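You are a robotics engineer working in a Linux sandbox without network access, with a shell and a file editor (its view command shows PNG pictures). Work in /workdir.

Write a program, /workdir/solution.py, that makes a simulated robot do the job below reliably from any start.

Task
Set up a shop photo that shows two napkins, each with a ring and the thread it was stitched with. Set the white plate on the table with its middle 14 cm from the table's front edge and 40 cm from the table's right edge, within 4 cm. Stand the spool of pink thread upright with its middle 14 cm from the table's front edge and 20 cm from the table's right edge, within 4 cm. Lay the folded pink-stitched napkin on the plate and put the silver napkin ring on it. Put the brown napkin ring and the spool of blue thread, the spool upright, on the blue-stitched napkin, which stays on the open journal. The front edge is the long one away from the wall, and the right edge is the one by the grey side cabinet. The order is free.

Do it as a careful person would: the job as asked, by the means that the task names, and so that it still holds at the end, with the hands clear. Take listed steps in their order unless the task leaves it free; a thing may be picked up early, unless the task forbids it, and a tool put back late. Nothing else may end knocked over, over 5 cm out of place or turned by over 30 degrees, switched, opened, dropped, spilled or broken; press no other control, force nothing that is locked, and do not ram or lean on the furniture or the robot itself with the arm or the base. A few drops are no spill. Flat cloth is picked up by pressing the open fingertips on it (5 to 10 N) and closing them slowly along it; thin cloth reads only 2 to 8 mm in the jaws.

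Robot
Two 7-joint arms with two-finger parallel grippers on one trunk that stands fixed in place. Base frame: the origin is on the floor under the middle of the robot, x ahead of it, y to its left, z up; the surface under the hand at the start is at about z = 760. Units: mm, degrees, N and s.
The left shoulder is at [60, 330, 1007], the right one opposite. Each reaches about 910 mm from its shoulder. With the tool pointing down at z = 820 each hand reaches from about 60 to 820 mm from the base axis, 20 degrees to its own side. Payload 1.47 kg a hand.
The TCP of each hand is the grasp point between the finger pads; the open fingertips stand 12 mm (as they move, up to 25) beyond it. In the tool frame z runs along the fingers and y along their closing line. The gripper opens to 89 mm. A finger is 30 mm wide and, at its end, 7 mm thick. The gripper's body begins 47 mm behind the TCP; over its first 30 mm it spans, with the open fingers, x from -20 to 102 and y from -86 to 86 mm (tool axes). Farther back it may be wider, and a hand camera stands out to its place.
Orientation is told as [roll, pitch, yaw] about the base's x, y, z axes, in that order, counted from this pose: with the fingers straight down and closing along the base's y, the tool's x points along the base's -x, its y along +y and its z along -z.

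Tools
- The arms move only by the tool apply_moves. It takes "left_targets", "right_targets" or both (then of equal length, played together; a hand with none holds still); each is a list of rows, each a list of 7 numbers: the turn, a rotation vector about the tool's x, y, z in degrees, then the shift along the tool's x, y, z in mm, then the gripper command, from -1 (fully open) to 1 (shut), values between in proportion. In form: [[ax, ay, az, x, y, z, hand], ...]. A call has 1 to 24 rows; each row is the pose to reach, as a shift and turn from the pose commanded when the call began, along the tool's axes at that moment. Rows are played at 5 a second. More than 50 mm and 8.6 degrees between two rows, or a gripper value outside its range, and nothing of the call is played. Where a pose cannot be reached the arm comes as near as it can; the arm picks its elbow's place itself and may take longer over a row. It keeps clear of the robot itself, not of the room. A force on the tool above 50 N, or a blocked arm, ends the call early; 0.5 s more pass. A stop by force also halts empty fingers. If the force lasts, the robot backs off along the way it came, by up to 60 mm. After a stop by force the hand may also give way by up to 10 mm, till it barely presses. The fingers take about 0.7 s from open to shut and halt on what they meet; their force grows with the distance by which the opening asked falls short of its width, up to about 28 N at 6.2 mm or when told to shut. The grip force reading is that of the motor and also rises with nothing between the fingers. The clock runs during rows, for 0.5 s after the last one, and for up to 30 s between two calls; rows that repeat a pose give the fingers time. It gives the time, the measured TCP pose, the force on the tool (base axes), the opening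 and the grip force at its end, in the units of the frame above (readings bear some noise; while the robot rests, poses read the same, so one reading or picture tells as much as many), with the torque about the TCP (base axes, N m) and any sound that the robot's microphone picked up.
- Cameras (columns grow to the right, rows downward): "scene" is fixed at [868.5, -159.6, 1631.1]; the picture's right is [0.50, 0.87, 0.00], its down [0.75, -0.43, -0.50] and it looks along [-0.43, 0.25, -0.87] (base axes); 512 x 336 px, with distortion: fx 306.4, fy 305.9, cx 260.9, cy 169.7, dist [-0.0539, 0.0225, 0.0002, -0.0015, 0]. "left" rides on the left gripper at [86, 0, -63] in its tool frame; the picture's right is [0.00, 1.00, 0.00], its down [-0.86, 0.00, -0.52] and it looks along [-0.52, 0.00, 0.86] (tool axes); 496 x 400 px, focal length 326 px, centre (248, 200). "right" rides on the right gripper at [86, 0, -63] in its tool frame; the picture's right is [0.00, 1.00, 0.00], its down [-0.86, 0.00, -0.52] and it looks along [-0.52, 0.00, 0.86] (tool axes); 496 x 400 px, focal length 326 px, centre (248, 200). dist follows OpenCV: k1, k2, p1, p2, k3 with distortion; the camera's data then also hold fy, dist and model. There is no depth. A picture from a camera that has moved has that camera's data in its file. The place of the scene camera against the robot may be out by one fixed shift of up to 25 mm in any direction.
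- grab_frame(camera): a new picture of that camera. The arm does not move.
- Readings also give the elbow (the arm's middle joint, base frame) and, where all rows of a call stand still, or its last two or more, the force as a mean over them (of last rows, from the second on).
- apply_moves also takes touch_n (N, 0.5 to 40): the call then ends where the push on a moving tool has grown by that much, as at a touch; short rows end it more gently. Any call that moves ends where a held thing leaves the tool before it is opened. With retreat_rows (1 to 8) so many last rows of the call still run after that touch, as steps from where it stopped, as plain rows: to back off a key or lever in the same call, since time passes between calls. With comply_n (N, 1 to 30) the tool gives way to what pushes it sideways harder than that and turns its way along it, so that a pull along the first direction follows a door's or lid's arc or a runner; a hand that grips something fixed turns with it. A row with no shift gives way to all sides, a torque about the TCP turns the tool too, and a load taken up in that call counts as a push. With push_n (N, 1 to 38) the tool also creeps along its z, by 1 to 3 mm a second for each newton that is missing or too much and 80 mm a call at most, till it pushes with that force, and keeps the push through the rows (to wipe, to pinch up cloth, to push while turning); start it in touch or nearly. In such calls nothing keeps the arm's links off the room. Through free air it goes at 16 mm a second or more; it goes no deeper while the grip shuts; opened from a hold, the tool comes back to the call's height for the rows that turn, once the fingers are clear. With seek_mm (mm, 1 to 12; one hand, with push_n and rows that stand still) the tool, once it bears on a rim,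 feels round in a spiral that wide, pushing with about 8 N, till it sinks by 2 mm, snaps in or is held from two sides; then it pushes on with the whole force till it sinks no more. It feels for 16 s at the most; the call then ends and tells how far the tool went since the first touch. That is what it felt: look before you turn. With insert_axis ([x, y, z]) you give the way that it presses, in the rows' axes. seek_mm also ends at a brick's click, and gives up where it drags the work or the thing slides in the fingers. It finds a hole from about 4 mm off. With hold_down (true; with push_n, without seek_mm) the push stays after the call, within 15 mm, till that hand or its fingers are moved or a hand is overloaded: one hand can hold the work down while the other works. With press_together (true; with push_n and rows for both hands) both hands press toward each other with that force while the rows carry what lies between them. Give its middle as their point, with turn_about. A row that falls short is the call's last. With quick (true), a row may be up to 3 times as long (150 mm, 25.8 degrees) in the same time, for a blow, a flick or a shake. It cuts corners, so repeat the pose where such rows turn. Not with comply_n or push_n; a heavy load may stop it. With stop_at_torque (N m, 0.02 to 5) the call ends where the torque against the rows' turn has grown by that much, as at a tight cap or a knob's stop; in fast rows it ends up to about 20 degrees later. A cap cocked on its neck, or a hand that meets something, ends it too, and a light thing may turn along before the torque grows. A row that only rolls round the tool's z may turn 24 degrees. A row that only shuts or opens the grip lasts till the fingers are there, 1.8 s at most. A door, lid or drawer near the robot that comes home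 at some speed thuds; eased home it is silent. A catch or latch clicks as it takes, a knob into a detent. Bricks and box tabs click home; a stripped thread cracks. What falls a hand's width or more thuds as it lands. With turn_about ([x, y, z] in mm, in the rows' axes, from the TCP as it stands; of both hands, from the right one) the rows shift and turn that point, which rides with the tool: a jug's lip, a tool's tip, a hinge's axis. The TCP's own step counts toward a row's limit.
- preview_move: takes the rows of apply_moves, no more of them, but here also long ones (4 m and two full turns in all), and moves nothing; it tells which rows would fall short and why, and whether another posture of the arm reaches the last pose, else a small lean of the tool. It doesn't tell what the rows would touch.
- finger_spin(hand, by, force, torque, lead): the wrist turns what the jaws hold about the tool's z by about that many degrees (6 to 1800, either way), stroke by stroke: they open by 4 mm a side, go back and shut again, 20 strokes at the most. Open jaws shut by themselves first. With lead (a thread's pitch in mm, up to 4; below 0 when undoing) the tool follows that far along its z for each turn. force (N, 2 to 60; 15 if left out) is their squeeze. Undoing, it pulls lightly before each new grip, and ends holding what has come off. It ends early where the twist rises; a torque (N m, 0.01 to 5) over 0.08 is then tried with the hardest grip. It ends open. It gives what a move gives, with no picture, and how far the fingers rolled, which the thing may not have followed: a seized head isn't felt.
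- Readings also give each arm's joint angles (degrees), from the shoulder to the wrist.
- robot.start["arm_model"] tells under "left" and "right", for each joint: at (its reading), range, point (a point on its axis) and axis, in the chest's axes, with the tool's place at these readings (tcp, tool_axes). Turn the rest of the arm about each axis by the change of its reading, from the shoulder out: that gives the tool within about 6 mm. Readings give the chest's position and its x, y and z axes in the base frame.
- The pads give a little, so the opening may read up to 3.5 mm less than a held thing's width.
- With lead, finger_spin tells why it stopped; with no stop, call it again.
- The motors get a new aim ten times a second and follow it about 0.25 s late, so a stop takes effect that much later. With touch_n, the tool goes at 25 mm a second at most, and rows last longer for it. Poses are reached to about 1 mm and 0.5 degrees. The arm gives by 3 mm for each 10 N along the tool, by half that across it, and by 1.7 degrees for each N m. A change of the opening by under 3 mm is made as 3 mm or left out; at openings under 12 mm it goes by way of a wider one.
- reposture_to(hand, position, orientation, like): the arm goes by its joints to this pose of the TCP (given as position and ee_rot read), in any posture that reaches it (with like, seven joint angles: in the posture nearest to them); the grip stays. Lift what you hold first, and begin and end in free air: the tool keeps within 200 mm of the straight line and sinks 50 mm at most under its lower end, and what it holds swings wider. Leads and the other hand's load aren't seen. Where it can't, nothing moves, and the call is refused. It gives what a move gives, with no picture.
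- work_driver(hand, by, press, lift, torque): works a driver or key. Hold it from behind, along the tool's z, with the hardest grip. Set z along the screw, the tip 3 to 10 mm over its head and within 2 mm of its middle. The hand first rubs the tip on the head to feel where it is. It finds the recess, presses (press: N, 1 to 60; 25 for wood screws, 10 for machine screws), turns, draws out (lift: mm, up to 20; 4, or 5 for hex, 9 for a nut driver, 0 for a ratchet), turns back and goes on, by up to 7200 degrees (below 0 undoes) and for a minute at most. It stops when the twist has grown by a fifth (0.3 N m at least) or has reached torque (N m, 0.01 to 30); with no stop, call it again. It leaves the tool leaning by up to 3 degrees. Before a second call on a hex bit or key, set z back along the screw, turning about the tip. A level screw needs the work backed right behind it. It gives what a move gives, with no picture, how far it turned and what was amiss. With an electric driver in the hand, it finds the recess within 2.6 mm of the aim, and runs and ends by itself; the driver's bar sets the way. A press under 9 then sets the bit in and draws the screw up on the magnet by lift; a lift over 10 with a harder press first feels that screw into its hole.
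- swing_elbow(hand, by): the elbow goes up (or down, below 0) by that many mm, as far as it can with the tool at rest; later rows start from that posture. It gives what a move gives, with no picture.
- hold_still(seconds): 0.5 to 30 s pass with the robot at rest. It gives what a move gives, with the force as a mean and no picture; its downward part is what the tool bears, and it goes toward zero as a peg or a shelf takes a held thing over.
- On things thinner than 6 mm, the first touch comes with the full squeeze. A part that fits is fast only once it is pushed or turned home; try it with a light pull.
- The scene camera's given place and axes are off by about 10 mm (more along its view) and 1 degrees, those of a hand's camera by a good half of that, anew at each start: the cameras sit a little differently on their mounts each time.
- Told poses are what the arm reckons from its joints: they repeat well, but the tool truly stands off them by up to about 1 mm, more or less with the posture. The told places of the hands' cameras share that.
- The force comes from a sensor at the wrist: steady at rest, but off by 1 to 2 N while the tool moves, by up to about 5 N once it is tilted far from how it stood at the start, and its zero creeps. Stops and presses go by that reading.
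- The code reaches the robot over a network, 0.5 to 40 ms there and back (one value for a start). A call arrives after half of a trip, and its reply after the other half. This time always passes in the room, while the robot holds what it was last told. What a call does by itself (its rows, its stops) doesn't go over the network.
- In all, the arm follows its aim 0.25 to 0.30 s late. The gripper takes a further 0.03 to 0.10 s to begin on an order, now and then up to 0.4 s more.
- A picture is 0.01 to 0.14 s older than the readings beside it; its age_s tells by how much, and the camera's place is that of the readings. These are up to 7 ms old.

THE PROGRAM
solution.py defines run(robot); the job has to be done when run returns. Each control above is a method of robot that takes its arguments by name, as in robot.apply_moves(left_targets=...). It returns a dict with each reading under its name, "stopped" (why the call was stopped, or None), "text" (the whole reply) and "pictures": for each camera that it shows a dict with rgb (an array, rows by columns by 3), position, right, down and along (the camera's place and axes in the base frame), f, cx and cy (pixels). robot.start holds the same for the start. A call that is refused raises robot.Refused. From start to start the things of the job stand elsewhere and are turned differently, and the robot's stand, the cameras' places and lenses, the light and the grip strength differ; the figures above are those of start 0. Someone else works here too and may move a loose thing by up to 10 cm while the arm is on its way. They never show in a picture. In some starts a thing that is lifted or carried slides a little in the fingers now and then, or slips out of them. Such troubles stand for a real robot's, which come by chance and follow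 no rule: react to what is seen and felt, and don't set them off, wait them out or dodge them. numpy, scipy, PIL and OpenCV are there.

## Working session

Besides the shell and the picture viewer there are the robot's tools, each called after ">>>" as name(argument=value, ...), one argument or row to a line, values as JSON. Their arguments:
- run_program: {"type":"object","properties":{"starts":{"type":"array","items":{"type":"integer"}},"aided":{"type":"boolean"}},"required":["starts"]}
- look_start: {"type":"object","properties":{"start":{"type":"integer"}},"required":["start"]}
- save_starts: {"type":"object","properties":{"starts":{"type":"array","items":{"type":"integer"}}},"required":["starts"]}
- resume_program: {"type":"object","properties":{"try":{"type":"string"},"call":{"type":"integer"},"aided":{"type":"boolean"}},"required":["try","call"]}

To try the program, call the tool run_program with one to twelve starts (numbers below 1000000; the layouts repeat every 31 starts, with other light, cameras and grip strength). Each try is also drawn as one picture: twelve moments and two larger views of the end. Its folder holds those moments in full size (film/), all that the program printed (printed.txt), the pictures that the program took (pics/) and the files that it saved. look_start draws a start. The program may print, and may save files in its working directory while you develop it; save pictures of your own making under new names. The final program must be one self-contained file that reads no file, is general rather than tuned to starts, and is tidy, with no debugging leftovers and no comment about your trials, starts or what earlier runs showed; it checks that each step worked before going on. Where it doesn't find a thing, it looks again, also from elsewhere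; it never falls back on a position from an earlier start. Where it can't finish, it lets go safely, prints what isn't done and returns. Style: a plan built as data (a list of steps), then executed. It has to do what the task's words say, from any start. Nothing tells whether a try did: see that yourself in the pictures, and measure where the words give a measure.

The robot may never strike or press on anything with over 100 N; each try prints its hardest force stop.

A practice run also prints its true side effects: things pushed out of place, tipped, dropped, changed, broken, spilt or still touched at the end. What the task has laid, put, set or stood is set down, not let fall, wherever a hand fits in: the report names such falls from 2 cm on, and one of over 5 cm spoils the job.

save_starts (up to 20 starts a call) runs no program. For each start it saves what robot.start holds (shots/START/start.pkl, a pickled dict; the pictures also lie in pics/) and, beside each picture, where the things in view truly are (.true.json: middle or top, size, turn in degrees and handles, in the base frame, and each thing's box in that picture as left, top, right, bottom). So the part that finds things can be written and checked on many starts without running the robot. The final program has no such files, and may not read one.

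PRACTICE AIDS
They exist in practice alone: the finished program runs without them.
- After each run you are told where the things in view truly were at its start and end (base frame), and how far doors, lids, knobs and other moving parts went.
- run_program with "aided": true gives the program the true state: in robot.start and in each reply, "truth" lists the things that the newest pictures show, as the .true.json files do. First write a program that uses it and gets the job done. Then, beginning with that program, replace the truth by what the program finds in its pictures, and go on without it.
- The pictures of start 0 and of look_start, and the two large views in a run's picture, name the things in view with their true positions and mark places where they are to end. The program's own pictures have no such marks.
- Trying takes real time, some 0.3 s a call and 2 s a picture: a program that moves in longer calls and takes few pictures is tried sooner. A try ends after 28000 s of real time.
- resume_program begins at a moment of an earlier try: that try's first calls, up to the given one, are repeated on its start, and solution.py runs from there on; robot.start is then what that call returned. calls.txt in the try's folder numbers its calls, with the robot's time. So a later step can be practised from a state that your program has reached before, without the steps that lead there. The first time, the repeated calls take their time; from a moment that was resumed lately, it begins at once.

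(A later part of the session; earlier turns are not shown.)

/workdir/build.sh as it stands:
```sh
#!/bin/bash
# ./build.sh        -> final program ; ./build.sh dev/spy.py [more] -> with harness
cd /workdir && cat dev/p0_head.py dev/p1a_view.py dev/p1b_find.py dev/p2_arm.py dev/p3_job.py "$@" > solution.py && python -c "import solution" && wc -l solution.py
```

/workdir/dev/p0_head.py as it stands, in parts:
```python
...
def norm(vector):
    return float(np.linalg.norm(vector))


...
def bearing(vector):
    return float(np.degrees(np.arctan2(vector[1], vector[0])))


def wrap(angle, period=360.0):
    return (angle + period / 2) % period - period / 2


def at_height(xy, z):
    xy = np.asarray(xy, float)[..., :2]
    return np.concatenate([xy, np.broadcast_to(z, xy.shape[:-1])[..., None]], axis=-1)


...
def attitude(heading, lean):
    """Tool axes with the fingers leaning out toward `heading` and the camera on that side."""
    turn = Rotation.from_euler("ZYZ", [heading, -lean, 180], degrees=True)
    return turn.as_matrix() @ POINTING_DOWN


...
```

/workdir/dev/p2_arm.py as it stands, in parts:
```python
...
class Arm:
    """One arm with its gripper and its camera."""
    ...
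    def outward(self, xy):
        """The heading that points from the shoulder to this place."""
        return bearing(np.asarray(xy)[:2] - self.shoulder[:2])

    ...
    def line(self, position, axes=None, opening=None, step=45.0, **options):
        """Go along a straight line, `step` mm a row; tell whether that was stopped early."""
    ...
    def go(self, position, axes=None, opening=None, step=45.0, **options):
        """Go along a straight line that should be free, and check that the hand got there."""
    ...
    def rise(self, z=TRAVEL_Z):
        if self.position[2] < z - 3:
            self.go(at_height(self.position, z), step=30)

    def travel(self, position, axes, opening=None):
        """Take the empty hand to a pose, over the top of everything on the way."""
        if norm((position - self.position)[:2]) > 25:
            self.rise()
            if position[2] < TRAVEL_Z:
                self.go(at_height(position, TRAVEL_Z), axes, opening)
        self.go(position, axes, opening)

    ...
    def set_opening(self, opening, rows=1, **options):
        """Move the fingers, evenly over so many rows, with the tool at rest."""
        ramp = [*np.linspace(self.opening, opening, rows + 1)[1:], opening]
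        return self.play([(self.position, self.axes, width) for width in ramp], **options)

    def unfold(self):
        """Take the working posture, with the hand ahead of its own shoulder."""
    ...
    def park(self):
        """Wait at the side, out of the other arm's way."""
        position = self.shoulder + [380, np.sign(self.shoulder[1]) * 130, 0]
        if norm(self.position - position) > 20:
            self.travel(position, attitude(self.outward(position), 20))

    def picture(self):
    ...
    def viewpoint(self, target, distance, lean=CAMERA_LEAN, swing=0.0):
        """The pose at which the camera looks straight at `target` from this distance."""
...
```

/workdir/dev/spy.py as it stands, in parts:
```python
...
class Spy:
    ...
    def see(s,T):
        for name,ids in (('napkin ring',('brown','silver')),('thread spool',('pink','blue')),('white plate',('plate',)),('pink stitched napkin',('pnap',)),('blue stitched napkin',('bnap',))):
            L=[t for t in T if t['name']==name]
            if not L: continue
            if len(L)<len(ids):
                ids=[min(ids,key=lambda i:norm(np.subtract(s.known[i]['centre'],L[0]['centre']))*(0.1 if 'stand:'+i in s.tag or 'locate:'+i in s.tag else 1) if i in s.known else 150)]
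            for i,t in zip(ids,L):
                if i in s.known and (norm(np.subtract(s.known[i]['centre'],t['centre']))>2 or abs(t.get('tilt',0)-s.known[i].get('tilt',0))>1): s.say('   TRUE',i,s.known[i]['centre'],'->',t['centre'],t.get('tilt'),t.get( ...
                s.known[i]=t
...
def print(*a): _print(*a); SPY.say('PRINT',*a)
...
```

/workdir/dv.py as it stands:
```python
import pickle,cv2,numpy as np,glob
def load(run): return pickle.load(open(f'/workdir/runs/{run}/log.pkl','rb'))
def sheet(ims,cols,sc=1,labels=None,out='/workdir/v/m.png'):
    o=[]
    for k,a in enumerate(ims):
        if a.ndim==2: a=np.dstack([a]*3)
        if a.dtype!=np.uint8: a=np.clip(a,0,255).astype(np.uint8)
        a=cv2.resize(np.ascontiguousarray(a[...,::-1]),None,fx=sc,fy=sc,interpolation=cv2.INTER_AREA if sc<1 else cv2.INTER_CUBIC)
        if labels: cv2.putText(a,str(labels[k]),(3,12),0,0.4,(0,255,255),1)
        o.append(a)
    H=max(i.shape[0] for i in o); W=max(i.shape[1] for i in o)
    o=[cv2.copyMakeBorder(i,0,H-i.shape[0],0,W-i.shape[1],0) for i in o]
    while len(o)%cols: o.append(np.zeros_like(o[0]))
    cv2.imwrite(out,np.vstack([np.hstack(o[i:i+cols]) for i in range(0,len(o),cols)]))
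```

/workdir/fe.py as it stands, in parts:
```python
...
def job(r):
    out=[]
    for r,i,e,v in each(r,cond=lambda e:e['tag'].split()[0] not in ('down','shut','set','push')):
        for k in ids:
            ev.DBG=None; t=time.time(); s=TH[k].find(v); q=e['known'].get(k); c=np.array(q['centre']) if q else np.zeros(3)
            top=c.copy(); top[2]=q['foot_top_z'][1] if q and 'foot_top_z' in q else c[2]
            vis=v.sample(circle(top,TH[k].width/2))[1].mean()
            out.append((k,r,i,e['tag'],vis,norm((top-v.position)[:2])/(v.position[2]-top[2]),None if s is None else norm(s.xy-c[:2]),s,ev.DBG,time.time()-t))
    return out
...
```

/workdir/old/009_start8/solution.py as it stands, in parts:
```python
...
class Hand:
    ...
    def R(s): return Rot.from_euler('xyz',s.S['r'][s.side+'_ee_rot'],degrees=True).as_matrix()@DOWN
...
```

View /workdir/v/m.png

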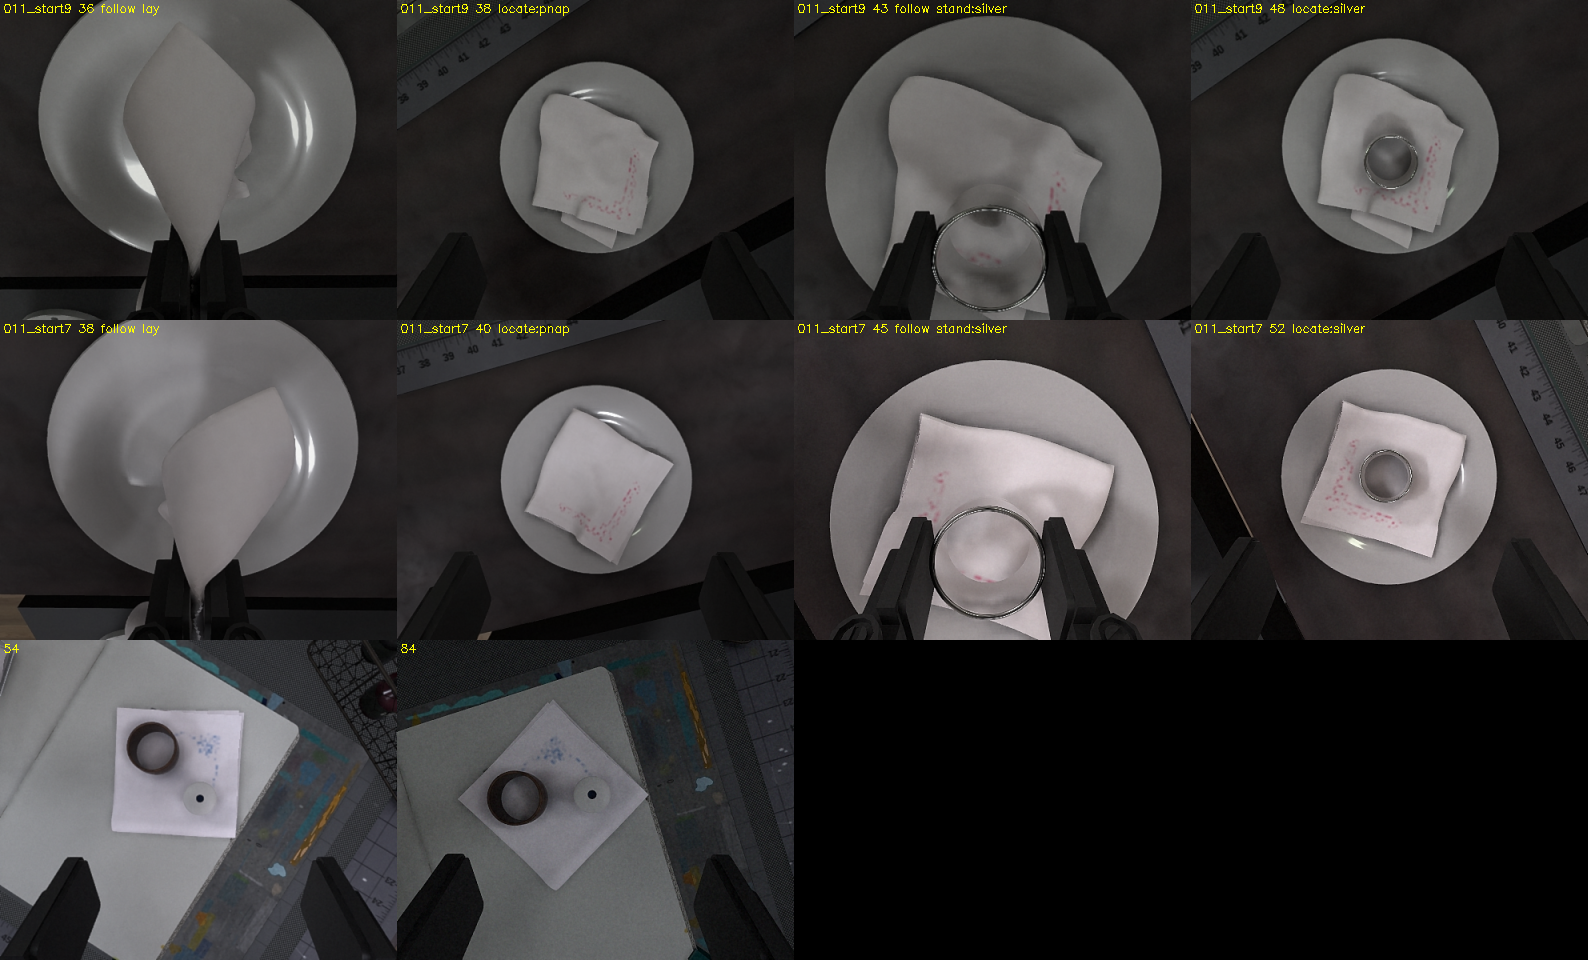

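```bash
cd /workdir && cat > nap.py <<'E'
import sys
from dv import *
for f in sorted(glob.glob(f'runs/{sys.argv[1]}/log.pkl')):
    L=pickle.load(open(f,'rb')); k=L[-1]['known']; n=k['pnap']; c=np.array(n['own_corners'])
    print(f.split('/')[1],'off',np.subtract(n['centre'],k['plate']['centre']),'spread',round(max(np.linalg.norm(a-b) for a in c for b in c)),'top',n['top_z'],n['lies_open'],'ring',k['silver']['foot_top_z'],k['silver']['tilt'])
E
python nap.py '0*'
cat > dev/x2.py <<'E'
import os
def run(robot):
    global SPY
    S=SPY=Spy(robot); L=Arm(S,'left'); R=Arm(S,'right'); R.unfold(); L.unfold(); R.park()
    C=lambda i:np.array(S.known[i]['centre'])
    def report(tag):
        L.travel(*L.viewpoint(at_height(L.position,770),280,20),89); L.picture(); n=S.known['pnap']; c=np.array(n['own_corners'])
        print(tag,'off',C('pnap')-goal,'spread',round(max(norm(a-b) for a in c for b in c)),'top',n['top_z'],n['lies_open'],'w',W)
    home=C('pnap')
    for k,goal in enumerate((C('plate'),home,C('plate'))):
        c=C('pnap'); corners=np.array(S.known['pnap']['corners']); way=at_height(goal-c,0); way/=norm(way)
        d=max((at_height(q-c,0)/norm((q-c)[:2]) for q in corners),key=lambda d:d@way)
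        off,op=OFF,OPEN
        A=attitude(wrap(bearing(d)-L.outward(c)+30,180)+L.outward(c)-30,0); p=c+off*d
        L.travel(at_height(p,820),A,op); L.line(at_height(p,760),A,step=4,touch_n=2); L.set_opening(op,3,push_n=7); L.set_opening(0,int(op/5),push_n=7)
        L.go(at_height(p,825),A,step=8); W=L.width; L.picture()
        L.go(at_height((p+goal+off*d)/2,825),A,step=10); L.picture()
        L.go(at_height(goal+off*d,825),A,step=10); L.picture()
        L.line(at_height(L.position,775),A,step=4,touch_n=3); L.set_opening(0,3,push_n=5); L.set_opening(op,int(op/5),push_n=5); L.rise()
        report(k)
    pickle.dump(S.log,open('log.pkl','wb'))
OFF,OPEN=42,60
E
./build.sh dev/spy.py dev/x2.py
```

```text
007_start0 off [-9.  2.  1.] spread 11 top 781.0 0.25 ring [768.0, 796.0] 1
007_start1 off [-10.   5.   2.] spread 11 top 792.0 0.25 ring [768.0, 797.0] 1
007_start2 off [ 1. -3.  1.] spread 11 top 780.0 0.25 ring [768.0, 796.0] 0
007_start3 off [-1. -2.  1.] spread 14 top 786.0 0.26 ring [768.0, 796.0] 0
008_start10 off [-6.  4.  1.] spread 5 top 780.0 0.25 ring [768.0, 796.0] 0
008_start11 off [-1. -3.  1.] spread 10 top 784.0 0.26 ring [768.0, 796.0] 0
008_start12 off [-6.  5.  1.] spread 15 top 789.0 0.25 ring [768.0, 796.0] 0
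008_start13 off [-2. -3.  1.] spread 9 top 780.0 0.26 ring [768.0, 796.0] 1
008_start4 off [ 0. -2.  1.] spread 10 top 781.0 0.26 ring [768.0, 796.0] 0
008_start5 off [ 0. -2.  1.] spread 7 top 779.0 0.26 ring [768.0, 796.0] 0
008_start6 off [-1. -4.  1.] spread 18 top 780.0 0.25 ring [768.0, 796.0] 0
008_start7 off [ 20. 343.  -6.] spread 6 top 766.0 0.27 ring [760.0, 788.0] 0
008_start8 off [ 1. -1.  1.] spread 10 top 780.0 0.25 ring [768.0, 796.0] 0
008_start9 off [ 11. -13.   2.] spread 14 top 781.0 0.25 ring [768.0, 796.0] 0
010_start4 off [-14. 374.  -6.] spread 6 top 766.0 0.27 ring [760.0, 788.0] 0
010_start7 off [ -5. -15.   1.] spread 4 top 786.0 0.26 ring [768.0, 796.0] 0
011_start4 off [-2.  3.  1.] spread 8 top 780.0 0.25 ring [768.0, 796.0] 0
011_start7 off [-3.  1.  1.] spread 7 top 780.0 0.25 ring [768.0, 796.0] 0
011_start9 off [-4. 15.  5.] spread 38 top 793.0 0.25 ring [769.0, 801.0] 4
1117 solution.py
```

>>> run_program(
  starts=[0,5],
  aided=true,
)

```text
start 0: the program ran to its end; ended at 130 s after 54 calls; force stops 0; side effects: none; picture: runs/012_start0/film.png
truly, at the start (base frame, mm): white plate middle [339.0, 104.0, 768.0], turned -72.0 degrees; table front strip top [345.0, 580.0, 760.0], turned -90.0 degrees; thread spool middle [521.0, -137.0, 783.0], turned 76.0 degrees; thread spool middle [734.0, -164.0, 783.0], turned -92.0 degrees; blue stitched napkin middle [766.0, 93.0, 785.0], its own corners [[850.0, 68.0, 783.0], [848.0, 74.0, 785.0], [844.0, 71.0, 786.0], [845.0, 69.0, 786.0]], 27% lying open; napkin ring middle [365.0, -124.0, 774.0], turned 97.0 degrees; pink stitched napkin middle [345.0, 460.0, 762.0], its own corners [[258.0, 460.0, 761.0], [261.0, 455.0, 762.0], [263.0, 458.0, 763.0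], [262.0, 461.0, 763.0]], 27% lying open; napkin ring middle [443.0, -83.0, 774.0], turned -32.0 degrees; right clip lever middle [564.0, 20.0, 788.0], turned to -1.3 degrees (shut -29.0, open 20.0); left clip lever middle [562.0, 398.0, 788.0], turned to -1.4 degrees (shut -29.0, open 20.0); binder clip middle [552.0, 11.0, 780.0], turned -52.0 degrees; binder clip middle [549.0, 406.0, 780.0], turned -123.0 degrees; napkin box lid middle [700.0, 343.0, 808.0], turned to -0.0 degrees (shut 0.0, open 150.0); clear napkin box middle [704.0, 344.0, 795.0], turned -76.0 degrees; red stitched napkin middle [704.0, 345.0, 786.0], its own corners [[630.0, 389.0, 786.0], [630.0, 386.0, 786.0], [634.0, 387.0, 788.0], [634.0, 390.0, 788.0]], 27% lying open; journal cover middle [720.0, 325.0, 776.0], turned to -0.0 degrees (shut 180.0, open 0.0)
truly, at the end (base frame, mm): white plate middle [339.0, 104.0, 768.0], turned -72.0 degrees; table front strip top [345.0, 580.0, 760.0], turned -90.0 degrees; thread spool middle [521.0, -137.0, 783.0], turned 76.0 degrees; thread spool middle [734.0, -164.0, 783.0], turned -92.0 degrees; blue stitched napkin middle [766.0, 93.0, 785.0], its own corners [[850.0, 68.0, 783.0], [848.0, 74.0, 785.0], [844.0, 71.0, 786.0], [845.0, 69.0, 786.0]], 27% lying open; napkin ring middle [365.0, -124.0, 774.0], turned 97.0 degrees; pink stitched napkin middle [331.0, 101.0, 777.0], its own corners [[322.0, 123.0, 766.0], [315.0, 119.0, 766.0], [308.0, 111.0, 766.0], [291.0, 113.0, 766.0]], 17% lying open; napkin ring middle [443.0, -83.0, 774.0], turned -32.0 degrees; right clip lever middle [564.0, 20.0, 788.0], turned to -1.3 degrees (shut -29.0, open 20.0); binder clip middle [552.0, 11.0, 780.0], turned -52.0 degrees; art journal middle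 [719.0, 116.0, 775.0], turned -90.0 degrees; stained plastic board middle [727.0, 79.0, 767.0], turned -90.0 degrees; left clip lever middle [562.0, 398.0, 788.0], turned to -1.4 degrees (shut -29.0, open 20.0); binder clip middle [549.0, 406.0, 780.0], turned -123.0 degrees
truly, parts that move: right clip lever turns from -29 (shut) to 20 (open) degrees: -1.3 at the start, -1.3 to -1.3 on the way, -1.3 at the end; left clip lever turns from -29 (shut) to 20 (open) degrees: -1.4 at the start, -1.4 to -1.4 on the way, -1.4 at the end; napkin box lid turns from 0 (shut) to 150 (open) degrees: -0 at the start, -0 to -0 on the way, -0 at the end; journal cover turns from 180 (shut) to 0 (open) degrees: -0 at the start, -0 to -0 on the way, -0 at the end
0 off [-2. -3.  4.] spread 6 top 785.0 0.22 w 4.8
1 off [-10.   4.   6.] spread 7 top 786.0 0.2 w 4.8
2 off [-8. -3.  9.] spread 33 top 796.0 0.17 w 4.0

start 5: the program ran to its end; ended at 134 s after 57 calls; force stops 0; side effects: none; picture: runs/012_start5/film.png
truly, at the start (base frame, mm): white plate middle [445.0, 86.0, 768.0], turned -90.0 degrees; thread spool middle [626.0, -164.0, 783.0], turned -148.0 degrees; thread spool middle [734.0, -160.0, 783.0], turned -66.0 degrees; blue stitched napkin middle [866.0, 93.0, 785.0], its own corners [[950.0, 68.0, 783.0], [948.0, 74.0, 785.0], [944.0, 71.0, 786.0], [945.0, 69.0, 786.0]], 27% lying open; napkin ring middle [537.0, -148.0, 774.0], turned -128.0 degrees; pink stitched napkin middle [445.0, 460.0, 762.0], its own corners [[358.0, 460.0, 761.0], [361.0, 455.0, 762.0], [363.0, 458.0, 763.0], [362.0, 461.0, 763.0]], 27% lying open; napkin ring middle [438.0, -68.0, 774.0], turned -12.0 degrees; right clip lever middle [664.0, 20.0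, 788.0], turned to -1.3 degrees (shut -29.0, open 20.0); binder clip middle [652.0, 11.0, 780.0], turned -52.0 degrees; left clip lever middle [662.0, 398.0, 788.0], turned to -1.4 degrees (shut -29.0, open 20.0); binder clip middle [649.0, 406.0, 780.0], turned -123.0 degrees
truly, at the end (base frame, mm): white plate middle [445.0, 86.0, 768.0], turned -90.0 degrees; thread spool middle [626.0, -164.0, 783.0], turned -148.0 degrees; thread spool middle [734.0, -160.0, 783.0], turned -66.0 degrees; blue stitched napkin middle [866.0, 93.0, 785.0], its own corners [[950.0, 68.0, 783.0], [948.0, 74.0, 785.0], [944.0, 71.0, 786.0], [945.0, 69.0, 786.0]], 27% lying open; napkin ring middle [537.0, -148.0, 774.0], turned -128.0 degrees; pink stitched napkin middle [441.0, 85.0, 769.0], its own corners [[358.0, 84.0, 775.0], [359.0, 79.0, 776.0], [364.0, 80.0, 775.0], [363.0, 82.0, 776.0]], 26% lying open; napkin ring middle [438.0, -68.0, 774.0], turned -12.0 degrees; right clip lever middle [664.0, 20.0, 788.0], turned to -1.3 degrees (shut -29.0, open 20.0); binder clip middle [652.0, 11.0, 780.0], turned -52.0 degrees; art journal middle [819.0, 116.0, 775.0], turned -90.0 degrees; stained plastic board middle [827.0, 79.0, 767.0], turned -90.0 degrees; left clip lever middle [662.0, 398.0, 788.0], turned to -1.4 degrees (shut -29.0, open 20.0)
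truly, parts that move: right clip lever turns from -29 (shut) to 20 (open) degrees: -1.3 at the start, -1.3 to -1.3 on the way, -1.3 at the end; left clip lever turns from -29 (shut) to 20 (open) degrees: -1.4 at the start, -1.4 to -1.4 on the way, -1.4 at the end; napkin box lid turns from 0 (shut) to 150 (open) degrees: -0 at the start, -0 to -0 on the way, -0 at the end; journal cover turns from 180 (shut) to 0 (open) degrees: -0 at the start, -0 to -0 on the way, -0 at the end
0 off [-5. -1.  1.] spread 6 top 781.0 0.26 w 4.3
1 off [-4.  1.  1.] spread 5 top 771.0 0.26 w 4.1
2 off [-4. -1.  1.] spread 7 top 782.0 0.26 w 4.3
```

```bash
cd /workdir && ls && cat build.sh lg.sh && cat dev/p0_head.py dev/p1a_view.py
```

```text
build.sh
dev
dv.py
ev.py
fe.py
lg.sh
mont.py
nap.py
pics
runs
shots
show.py
solution.py
start0
t1.py
t2.py
t3.py
t4.py
tab.py
v
#!/bin/bash
# ./build.sh        -> final program ; ./build.sh dev/spy.py [more] -> with harness
cd /workdir && cat dev/p0_head.py dev/p1a_view.py dev/p1b_find.py dev/p2_arm.py dev/p3_job.py "$@" > solution.py && python -c "import solution" && wc -l solution.py
#!/bin/bash
# compact log: lg.sh run [egrep pattern]
grep -v "^[0-9.]* \(locate\|survey\)" /workdir/runs/$1/log.txt | grep -E "${2:-pic|saw|MISS|TRUE|CAL|PRINT|PREVIEW|stopped}" | cut -c1-150 | sed 's/\.0\([],]\)/\1/g; s/ None//g; s/the force on the tool changed.*/touch/' | awk '/^pic/{printf "\n%s",$0;next}/^   /{printf " |%s",$0;next}{printf "\n%s",$0}' | grep -v "^pic [0-9]* [a-z]* survey$" | tr -s ' ' | cut -c1-230
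"""Set up the shop photo: two napkins, each with a ring and its spool of thread.

The job is the list PLAN at the end of this file. Each step is checked by sight, done, and
checked again. Lengths are in mm and angles in degrees, in the robot's base frame.
"""
from collections.abc import Callable
from contextlib import suppress
from dataclasses import dataclass
from functools import cached_property, lru_cache
from itertools import combinations, product

import cv2
import numpy as np
from scipy.optimize import least_squares
from scipy.spatial.transform import Rotation

TABLE_Z = 760.0
TRAVEL_Z = TABLE_Z + 135    # an empty hand at this height clears everything in the work area
CAMERA_LEAN = 31.0          # with the tool leaning this far, its camera looks straight down
CLUTTER_HEIGHT = 32.0       # of the journal and the clips that a load is carried over
HOVER = 52.0                # how far above its grip a hand stops for a last look
NAPKIN_LIFT = 97.0          # a napkin held by its middle this high hangs free
FULL_OPENING = 89.0
JAW_PLAY = 10.0             # room on each side of a thing as the fingers go round it
ATTEMPTS, ROUNDS = 6, 3     # at one step, and through the whole plan
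BROWN, PINK, BLUE = 10.0, 48.0, 175.0    # hues, as `chroma` counts them


class Setback(Exception):
    """A step did not go as meant; it may be tried again."""


class Lost(Setback):
    """A thing is nowhere to be seen."""


# ---------------------------------------------------------------- geometry

def norm(vector):
    return float(np.linalg.norm(vector))


def direction(angle):
    """Unit vector(s) in the table's plane."""
    return np.stack([np.cos(np.radians(angle)), np.sin(np.radians(angle))], axis=-1)


def bearing(vector):
    return float(np.degrees(np.arctan2(vector[1], vector[0])))


def wrap(angle, period=360.0):
    return (angle + period / 2) % period - period / 2


def at_height(xy, z):
    xy = np.asarray(xy, float)[..., :2]
    return np.concatenate([xy, np.broadcast_to(z, xy.shape[:-1])[..., None]], axis=-1)


def circle(centre, radius):
    return centre + at_height(radius * direction(np.arange(0, 360, 7.5)), 0)


def distance_to_segment(point, start, end):
    span = end - start
    share = np.clip((point - start) @ span / max(span @ span, 1e-9), 0, 1)
    return norm(point - start - share * span)


POINTING_DOWN = np.diag([-1.0, 1.0, -1.0])


def attitude(heading, lean):
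    """Tool axes with the fingers leaning out toward `heading` and the camera on that side."""
    turn = Rotation.from_euler("ZYZ", [heading, -lean, 180], degrees=True)
    return turn.as_matrix() @ POINTING_DOWN


def fingertip_length(opening):
    """How far the fingertips stand beyond the TCP at this opening."""
    return float(np.interp(opening, [22, 44, 67, 78, 89], [25, 23.4, 19.2, 16, 12]))


# ---------------------------------------------------------------- pictures

class Camera:
    """What has been learnt about one hand camera."""

    def __init__(self):
        self.mount_error = np.zeros(6)    # shift and turn on its mount, in its own axes
        self.cast = np.zeros(3)           # the log colour that white things take on
        self.white = 0.0                  # how bright they usually are

    def calibrate(self, views):
        """Fit colour cast and mount to overlapping views; return how many details agree."""
        colours = np.concatenate([view.log_rgb[view.rgb.max(2) < 250] for view in views])[::5]
        white = colours[brightness(colours) > np.percentile(brightness(colours), 88)]
        self.cast = np.median(white - white.mean(1, keepdims=True), axis=0)
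        self.white = np.median([view.white for view in views])
        pairs = shared_details(views)
        count = sum(len(pair[1]) for pair in pairs)
        restraint = np.sqrt(1 + count / 200) / np.array([4, 4, 8, 0.6, 0.6, 0.7])

        def gaps(error):
            """By how much the two lines of sight to each detail miss each other."""
            self.mount_error = error
            result = [np.zeros(0)]
            for one, pixels_1, two, pixels_2 in pairs:
                normal = np.cross(one.rays(pixels_1), two.rays(pixels_2))
                normal /= np.linalg.norm(normal, axis=1, keepdims=True) + 1e-9
                result.append(normal @ (two.position - one.position))
            return np.concatenate(result)

        def cost(error, limit):
            return np.append(limit * np.tanh(gaps(error) / limit), restraint * error)

        error = np.zeros(6)
        for limit in (12.0, 4.0, 1.5):
            error = least_squares(cost, error, args=(limit,)).x
        return int(np.sum(np.abs(gaps(error)) < 1.0))


class View:
    """A hand camera's picture together with the place it was taken from."""

    def __init__(self, picture, camera, fingers):
        self.camera, self.fingers, self.rgb = camera, fingers, picture["rgb"]
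        self.log_rgb = np.log(self.rgb.astype(np.float32) + 5)
        self.brightest = np.percentile(brightness(self.log_rgb), 99.5)
        self.focal, self.centre = picture["f"], np.array([picture["cx"], picture["cy"]]) - 0.5
        self.told_axes = np.column_stack([picture["right"], picture["down"], picture["along"]])
        self.told_position = np.array(picture["position"], float)

    @property
    def position(self):
        return self.told_position + self.told_axes @ self.camera.mount_error[:3]

    @property
    def axes(self):
        turn = Rotation.from_rotvec(self.camera.mount_error[3:], degrees=True)
        return self.told_axes @ turn.as_matrix()

    @property
    def white(self):
        return max(self.brightest, self.camera.white - 0.25)

    def clear(self, margin=4):
        """Mask of the pixels that the hand's own fingers don't cover."""
        mask = np.ones(self.rgb.shape[:2], np.uint8)
        for corners in self.fingers:
            cv2.fillConvexPoly(mask, cv2.convexHull(self.project(corners).astype(np.int32)), 0)
        return cv2.erode(mask, np.ones((2 * margin + 1,) * 2))

    def project(self, points):
        local = (points - self.position) @ self.axes
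        return self.centre + self.focal * local[..., :2] / np.maximum(local[..., 2:], 1.0)

    def rays(self, pixels):
        return at_height((pixels - self.centre) / self.focal, 1.0) @ self.axes.T

    def slide(self, point, z):
        """The point at height z on the line of sight through `point`."""
        sight = point - self.position
        return self.position + sight * (z - self.position[2]) / sight[..., 2:]

    def sample(self, points):
        """The white-balanced log colours at an array of points, and which of them are in view."""
        pixels = self.project(points).astype(np.float32).reshape(-1, points.shape[-2], 2)
        colours = cv2.remap(self.log_rgb, pixels, None, cv2.INTER_LINEAR,
                            borderMode=cv2.BORDER_REPLICATE) - self.camera.cast.astype(np.float32)
        seen = cv2.remap(self.clear(), pixels, None, cv2.INTER_NEAREST) > 0
        return colours.reshape(points.shape), seen.reshape(points.shape[:-1])

    def colour(self, points):
        """The typical colour of those of the points that are in view."""
        colours, seen = self.sample(points)
        return np.median(colours[seen], axis=0) if seen.any() else np.zeros(3)


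class Map:
    """A view laid on the level plane at height z, in square cells about a pixel wide."""

    def __init__(self, view, z, finest=0.7, margin=0.0):
        rows, columns = view.rgb.shape[:2]
        rays = view.rays(np.array(list(product((0, columns), (0, rows))), float))
        rays[:, 2] = np.minimum(rays[:, 2], -0.8)
        outline = view.slide(view.position + rays, z)[:, :2]
        self.z, self.cell = z, max(finest, (view.position[2] - z) / view.focal)
        ticks = [np.arange(low - margin, high + margin, self.cell)
                 for low, high in zip(outline.min(0), outline.max(0))]
        self.points = at_height(np.stack(np.meshgrid(*ticks), axis=-1), z)
        self.colours, self.seen = view.sample(self.points)

    def blur(self, layer, millimetres):
        return cv2.GaussianBlur(layer.astype(np.float32), (0, 0), millimetres / self.cell)

    def annulus(self, inner, outer):
        """A kernel that averages between two radii, and the angle of each of its cells."""
        ticks = self.cell * np.arange(-int(outer / self.cell) - 1, int(outer / self.cell) + 2)
        x, y = np.meshgrid(ticks, ticks)
        depth = np.minimum(np.hypot(x, y) - inner, outer - np.hypot(x, y))
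        kernel = np.clip(depth / self.cell + 0.5, 0, 1)
        return kernel / kernel.sum(), np.arctan2(y, x)

    def around(self, layer, inner, outer):
        return correlate(layer, self.annulus(inner, outer)[0])

    def disc(self, radius):
        return (self.annulus(-radius, radius)[0] > 0).astype(np.uint8)

    @cached_property
    def edges(self):
        """For each cell, a complex number: how clear its edge is, at twice the edge's angle."""
        smooth = self.blur(self.colours, 0.8 * self.cell)
        slope = np.gradient(smooth, axis=1) + 1j * np.gradient(smooth, axis=0)
        energy = np.sum(np.abs(slope) ** 2, axis=2)
        grain = 3 * np.percentile(energy[self.seen], 40) + 2e-4
        return self.seen * np.sum(slope ** 2, axis=2) / (energy + grain)

    def roundness(self, inner, outer):
        """For each cell, how well the edges between two radii from it run round it (at most 1)."""
        kernel, angle = self.annulus(inner, outer)
        return (correlate(self.edges.real, kernel * np.cos(2 * angle))
                + correlate(self.edges.imag, kernel * np.sin(2 * angle)))

    def within(self, point, radius):
        return np.linalg.norm(self.points - point, axis=2) < radius

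    def best_square(self, layer, side, allowed):
        """(Contrast, heading of a diagonal, middle) of the square that stands out most in a layer."""
        ticks = self.cell * np.arange(-int(0.85 * side / self.cell), int(0.85 * side / self.cell) + 1)
        offsets, fits = np.stack(np.meshgrid(ticks, ticks), axis=-1), []
        for angle in range(0, 90, 5):
            depth = side / 2 - np.abs(offsets @ direction([angle - 45, angle + 45]).T).max(-1)
            inner, outer = (np.clip(np.minimum(way * depth, 10 - way * depth), 0, 2) for way in (1, -1))
            score = correlate(layer, inner / inner.sum() - outer / outer.sum())[allowed]
            fits.append((score.max(), angle, self.points[allowed][score.argmax()]))
        return max(fits, key=lambda fit: fit[0])

    def peaks(self, score, least, spacing):
        """The cells where a score has a local top of at least `least`, best first."""
        size = 2 * int(spacing / self.cell) + 1
        tops = (score >= least) & (score == cv2.dilate(score, np.ones((size, size))))
        return sorted(zip(*np.nonzero(tops)), key=lambda cell: -score[cell])[:8]


def correlate(layer, kernel):
    return cv2.filter2D(layer.astype(np.float32), -1, kernel, borderType=cv2.BORDER_REPLICATE)


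def brightness(colours):
    return colours.mean(-1)


def chroma(colours):
    """Log colours as complex numbers: the size is how coloured they are, the angle their hue."""
    red, green, blue = np.moveaxis(colours, -1, 0)
    return (red - blue) / np.sqrt(2) + 1j * (red + blue - 2 * green) / np.sqrt(6)


def tint(colours, hue, leeway=16):
    """How strongly colours are of this hue; zero for any other hue."""
    value = chroma(colours)
    return np.abs(value) * (np.abs(wrap(np.angle(value, deg=True) - hue)) < leeway)


def shared_details(views):
    """For each pair of views, the pixels at which both show the same small details."""
    sift, matcher = cv2.SIFT_create(900, contrastThreshold=0.015), cv2.BFMatcher()
    details, pairs = [], []
    for view in views:
        grey = cv2.createCLAHE(3.0, (4, 4)).apply(cv2.cvtColor(view.rgb, cv2.COLOR_RGB2GRAY))
        spots, looks = sift.detectAndCompute(grey, view.clear(margin=30))
        if len(spots) > 10:
            details.append((view, np.array([spot.pt for spot in spots]), looks))
    for (one, pixels_1, looks_1), (two, pixels_2, looks_2) in combinations(details, 2):
        matches = [best for best, second in matcher.knnMatch(looks_1, looks_2, k=2)
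                   if best.distance < 0.75 * second.distance]
        first = pixels_1[[match.queryIdx for match in matches]]
        second = pixels_2[[match.trainIdx for match in matches]]
        apart = (one.slide(one.position + one.rays(first), TABLE_Z)
                 - two.slide(two.position + two.rays(second), TABLE_Z))
        same = np.linalg.norm(apart, axis=1) < 40
        pairs.append((one, first[same], two, second[same]))
    return pairs
```

```bash
cd /workdir && cat dev/p1b_find.py
```

```text
# ---------------------------------------------------------------- finding things

@dataclass(frozen=True)
class Sighting:
    foot: np.ndarray        # the middle of the thing's underside
    heading: float = 0.0    # of a napkin: from its middle to its stitched corner

    @property
    def xy(self):
        return self.foot[:2]


@lru_cache(maxsize=4)
def round_tops(view, height, bands, least):
    """(Middle, score) of the level round tops with edges in these bands of radii, best first.

    The size at which a top shows tells how high above the table its thing stands.
    """
    chart = Map(view, TABLE_Z + height)
    levels = chart.z + np.array([0, 8, 16, 25])
    scales = (view.position[2] - chart.z) / (view.position[2] - levels)
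    scores = np.array([np.mean([chart.roundness(scale * inner, scale * outer)
                                for inner, outer in bands], axis=0) for scale in scales])
    score, level = scores.max(0), levels[scores.argmax(0)]
    return [(view.slide(chart.points[cell], level[cell]), score[cell])
            for cell in chart.peaks(score, least, spacing=20)]


@dataclass(frozen=True)
class Ring:
    name: str
    hue: float | None    # None for bare metal
    width, height = 46.0, 28.0

    def find(self, view):
        for top, score in round_tops(view, self.height, ((19, 23),), 0.45):
            wall = np.concatenate([circle(top, radius) for radius in (19.5, 20.5, 21.5)])
            rim, outside = view.colour(wall), brightness(view.colour(circle(top, 32)))
            dark = np.percentile(brightness(view.sample(wall)[0]), 70) < outside - 0.7
            if self.hue is not None:
                right = score > 0.6 and tint(rim, self.hue, leeway=30) > (0.03 if dark else 0.09)
            else:    # on white cloth the metal mirrors the white and shows only faintly
                plain = np.abs(chroma(view.sample(circle(top, 15))[0])).max() < 0.2
                clear = score > 0.64 or (plain and outside > view.white - 0.6)
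                right = clear and not dark and abs(chroma(rim)) < 0.075
            if right:
                return Sighting(top - [0, 0, self.height])
        return None


@dataclass(frozen=True)
class Spool:
    name: str
    hue: float
    width, height = 28.0, 43.0

    def find(self, view):
        """A white disc with a hole, and the thread's colour on its side or down that hole."""
        for top, _ in round_tops(view, self.height, ((13, 15), (2.2, 4.2)), 0.66):
            facing = bearing(view.position - top) + np.linspace(-25, 25, 9)
            side = view.colour(top + at_height(12 * direction(facing), -30))
            hole, face = view.colour(circle(top - [0, 0, 3], 1.2)), view.colour(circle(top, 9))
            if abs(chroma(face)) < 0.08 and max(tint(side, self.hue), tint(hole, self.hue)) > 0.12:
                return Sighting(top - [0, 0, self.height])
        return None


@dataclass(frozen=True)
class Plate:
    name: str
    width, height, surface = 193.0, 17.0, 6.0

    def find(self, view):
        """A white disc, of whose rim a part is enough."""
        chart, radius = Map(view, TABLE_Z + self.height, finest=1.5, margin=90), self.width / 2
        score = chart.roundness(radius - 2.5, radius + 2.5)
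        share_seen = chart.around(chart.seen, radius - 2.5, radius + 2.5)
        for cell in chart.peaks(score - 0.45 * share_seen, 0.07, spacing=40):
            inside, outside = (brightness(view.colour(circle(chart.points[cell], radius + step)))
                               for step in (-8, 8))
            if inside > max(outside + 0.5, view.white - 0.7):
                return Sighting(at_height(chart.points[cell], TABLE_Z))
        return None


@dataclass(frozen=True)
class Napkin:
    name: str
    hue: float
    level: float    # about how high above the table it lies
    width, height, surface = 120.0, 6.0, 3.0

    def find(self, view):
        """The light square that lies round stitches of the right colour."""
        chart = Map(view, TABLE_Z + self.level + self.surface, finest=1.2, margin=50)
        fine, coarse = chart.blur(chart.colours, 1), chart.blur(chart.colours, 4)
        cloth = chart.seen & (brightness(coarse) > view.white - 0.55) & (abs(chroma(coarse)) < 0.12)
        inner = cv2.erode(cloth.astype(np.uint8), chart.disc(6))
        ground = chart.blur(fine * inner[..., None], 12) / (chart.blur(inner, 12)[..., None] + 1e-6)
        stitches = inner * tint(fine - ground, self.hue, leeway=13) > 0.03
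        stitches &= abs(chroma(fine)) > abs(chroma(ground))
        area = chart.around(stitches, -45, 45) * np.pi * 45 ** 2
        if area.max() < 50:
            return None
        densest = chart.points.reshape(-1, 3)[area.argmax()]
        corner = chart.points[stitches & chart.within(densest, 60)].mean(0)
        allowed = (chart.within(corner, 55) & ~chart.within(corner, 18)
                   & (chart.around(cloth, -55, 55) > 0.45))
        if not allowed.any():
            return None
        light = brightness(fine) + 2 * chroma(fine).imag
        own = np.percentile(light[cloth & chart.within(densest, 50)], 70)
        likeness = np.where(chart.seen, np.clip(light - own, -0.25, 0), -0.12)
        contrast, angle, middle = chart.best_square(likeness, self.width, allowed)
        if contrast * min(area.max(), 200) < 12:
            return None
        heading = bearing(corner - middle)
        return Sighting(middle - [0, 0, self.surface], heading + wrap(angle - heading, 90))


@dataclass(frozen=True)
class Table:
    axes: np.ndarray       # the inward normals of the front edge and of the right edge
    offsets: np.ndarray    # where the edges lie along them

    @classmethod
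    def find(cls, views):
        """Fit the two edges to where the wooden floor shows beside the table."""
        points, inward = [], []
        for view in views:
            chart = Map(view, TABLE_Z, finest=1.5)
            floor = chart.blur(tint(chart.blur(chart.colours, 1.5), 0, leeway=25) > 0.115, 2)
            slope = np.stack(np.gradient(floor)[::-1], axis=-1)
            border = (abs(floor - 0.5) < 0.2) & (chart.around(chart.seen, -8, 8) > 0.99)
            points.extend(chart.points[border, :2])
            inward.extend(-slope[border])
        points, inward = np.reshape(points, (-1, 2)), np.reshape(inward, (-1, 2))
        inward /= np.linalg.norm(inward, axis=1, keepdims=True) + 1e-9

        def edge(normal, among):
            """(Votes, offset) of the longest straight border with this inward normal."""
            offsets = points[among & (inward @ normal > 0.95)] @ normal
            votes = np.convolve(np.histogram(offsets, np.arange(-1000.5, 1001))[0], np.ones(5), "same")
            return votes.max(), votes.argmax() - 1000.0

        fits = []
        for angle in np.arange(-15, 15.1, 0.25):
            axes = direction([angle, angle + 90])
            front_votes, front = edge(axes[0], True)
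            right_votes, right = edge(axes[1], points @ axes[0] > front + 10)
            fits.append(([front_votes, right_votes], axes, np.array([front, right])))
        votes, axes, offsets = max(fits, key=lambda fit: sum(fit[0]))
        return cls(axes, offsets) if min(votes) > 150 else None

    def point(self, from_front, from_right):
        return (self.offsets + [from_front, from_right]) @ self.axes

    def distances(self, xy):
        """How far a place is from the front edge and from the right edge."""
        return self.axes @ xy[:2] - self.offsets
```

```bash
cd /workdir && cat dev/p2_arm.py
```

```text
# ---------------------------------------------------------------- the arms

class Arm:
    """One arm with its gripper and its camera."""

    CAMERA_MOUNT = np.array([86.0, 0.0, -63.0])
    WORK_POSTURE = [-95, 75, 130, 140, -75, 85, 50]    # elbow out, shoulder joint mid-range

    def __init__(self, robot, side):
        self.robot, self.side, self.readings = robot, side, robot.start
        self.opening, self.camera, self.stuck = FULL_OPENING, Camera(), False
        model = robot.start["arm_model"][side]
        joints = np.array(model["point"])
        self.shoulder = joints[0] + robot.start["chest position"]
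        self.stretch = norm(joints[3] - joints[0]) + norm(joints[4] - joints[3])
        hand, axis = np.array(model["tcp"]) - joints[4], np.array(model["axis"][6])
        self.hand_length, self.wrist_offset = abs(hand @ axis), norm(np.cross(hand, axis))

    def read(self, name):
        return np.array(self.readings[f"{self.side}_{name}"], float)

    @property
    def position(self):
        return self.read("position")

    @property
    def axes(self):
        turn = Rotation.from_euler("xyz", self.read("ee_rot"), degrees=True)
        return turn.as_matrix() @ POINTING_DOWN

    @property
    def width(self):
        return float(self.read("gripper_width"))

    @property
    def upward_force(self):
        return float(self.read("ft_force")[2])

    def outward(self, xy):
        """The heading that points from the shoulder to this place."""
        return bearing(np.asarray(xy)[:2] - self.shoulder[:2])

    def reaches(self, position, axes, spare=10.0):
        """Whether the pose needs the arm neither fully stretched nor folded up."""
        to_wrist = position - self.hand_length * axes[:, 2] - self.shoulder
        along = to_wrist @ axes[:, 2]
        across = norm(to_wrist - along * axes[:, 2])
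        needed = np.hypot(along, across - self.wrist_offset)
        return 165 < needed < self.stretch - spare and norm(to_wrist[:2]) > 165

    def targets(self, poses):
        """The argument that asks the robot for these (position, axes, opening) rows."""
        origin, axes = self.position, self.axes
        rows = [[*Rotation.from_matrix(axes.T @ turned).as_rotvec(degrees=True),
                 *(axes.T @ (position - origin)), 1 - 2 * opening / FULL_OPENING]
                for position, turned, opening in poses]
        return {f"{self.side}_targets": np.array(rows).tolist()}

    def can_follow(self, route):
        """Whether the robot itself says that it can go through these (position, axes) poses."""
        reply = self.robot.preview_move(**self.targets([(*pose, self.opening) for pose in route]))
        return "fall short" not in reply["text"]

    def play(self, poses, **options):
        """Play (position, axes, opening) rows in one call; tell whether it was stopped early."""
        self.readings = self.robot.apply_moves(**self.targets(poses), **options)
        self.opening = poses[-1][2]
        return self.readings["stopped"] is not None

    def line(self, position, axes=None, opening=None, step=45.0, **options):
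        """Go along a straight line, `step` mm a row; tell whether that was stopped early."""
        opening = self.opening if opening is None else opening
        axes = self.axes if axes is None else axes
        origin, start = self.position, self.axes
        turn = Rotation.from_matrix(start.T @ axes).as_rotvec()
        count = int(max(norm(position - origin) / step, np.degrees(norm(turn)) / 7.5)) + 1
        poses = [(origin + share * (position - origin),
                  start @ Rotation.from_rotvec(share * turn).as_matrix(), opening)
                 for share in np.arange(1, count + 1) / count]
        for first in range(0, count, 23):
            part = poses[first:first + 23]
            if self.play(part + part[-1:], **options):
                return True
        return False

    def go(self, position, axes=None, opening=None, step=45.0, **options):
        """Go along a straight line that should be free, and check that the hand got there."""
        for _ in range(2):
            if self.line(position, axes, opening, step, **options):
                raise Setback(f"the {self.side} hand was {self.readings['stopped'].split(';')[0]}")
            if norm(self.position - position) < 3:
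                return
        if norm(self.position - position) > 8:
            self.stuck = True
            raise Setback(f"the {self.side} hand fell short of its aim")

    def rise(self, z=TRAVEL_Z):
        if self.position[2] < z - 3:
            self.go(at_height(self.position, z), step=30)

    def travel(self, position, axes, opening=None):
        """Take the empty hand to a pose, over the top of everything on the way."""
        if norm((position - self.position)[:2]) > 25:
            self.rise()
            if position[2] < TRAVEL_Z:
                self.go(at_height(position, TRAVEL_Z), axes, opening)
        self.go(position, axes, opening)

    def lower_until_borne(self, expected_z):
        """Lower the hand till something bears its load, the last of the way by small steps."""
        aim, axes, unloaded = at_height(self.position, expected_z + 7), self.axes, self.upward_force
        if self.position[2] > aim[2]:
            self.line(aim, axes, step=3, touch_n=3)
        aim[2] = self.position[2]
        while self.upward_force < unloaded + 0.8 and aim[2] > expected_z - 35:
            aim[2] -= 1.2
            if self.play([(aim, axes, self.opening)] * 2):
                break

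    def set_opening(self, opening, rows=1, **options):
        """Move the fingers, evenly over so many rows, with the tool at rest."""
        ramp = [*np.linspace(self.opening, opening, rows + 1)[1:], opening]
        return self.play([(self.position, self.axes, width) for width in ramp], **options)

    def unfold(self):
        """Take the working posture, with the hand ahead of its own shoulder."""
        position = self.shoulder + [420, 0, 45]
        turn = Rotation.from_matrix(attitude(0, CAMERA_LEAN) @ POINTING_DOWN.T)
        self.readings = self.robot.reposture_to(
            hand=self.side, position=position.tolist(),
            orientation=turn.as_euler("xyz", degrees=True).tolist(), like=self.WORK_POSTURE)
        self.stuck = False

    def park(self):
        """Wait at the side, out of the other arm's way."""
        position = self.shoulder + [380, np.sign(self.shoulder[1]) * 130, 0]
        if norm(self.position - position) > 20:
            self.travel(position, attitude(self.outward(position), 20))

    def picture(self):
        tip = fingertip_length(self.width)
        finger = np.array([(x, self.width / 2 + y, z) for x in (-15, 15)
                           for z, thickness in ((tip, 7), (tip - 35, 14), (-47, 30))
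                           for y in (0, thickness)])
        fingers = [self.position + (finger * [1, side, 1]) @ self.axes.T for side in (1, -1)]
        frame = self.robot.grab_frame(camera=self.side)
        return View(frame["pictures"][self.side], self.camera, fingers)

    def viewpoint(self, target, distance, lean=CAMERA_LEAN, swing=0.0):
        """The pose at which the camera looks straight at `target` from this distance."""
        heading = self.outward(target) + swing
        axes = attitude(heading, lean)
        sight = attitude(heading, lean - CAMERA_LEAN)[:, 2]
        return target - distance * sight - axes @ self.CAMERA_MOUNT, axes
```

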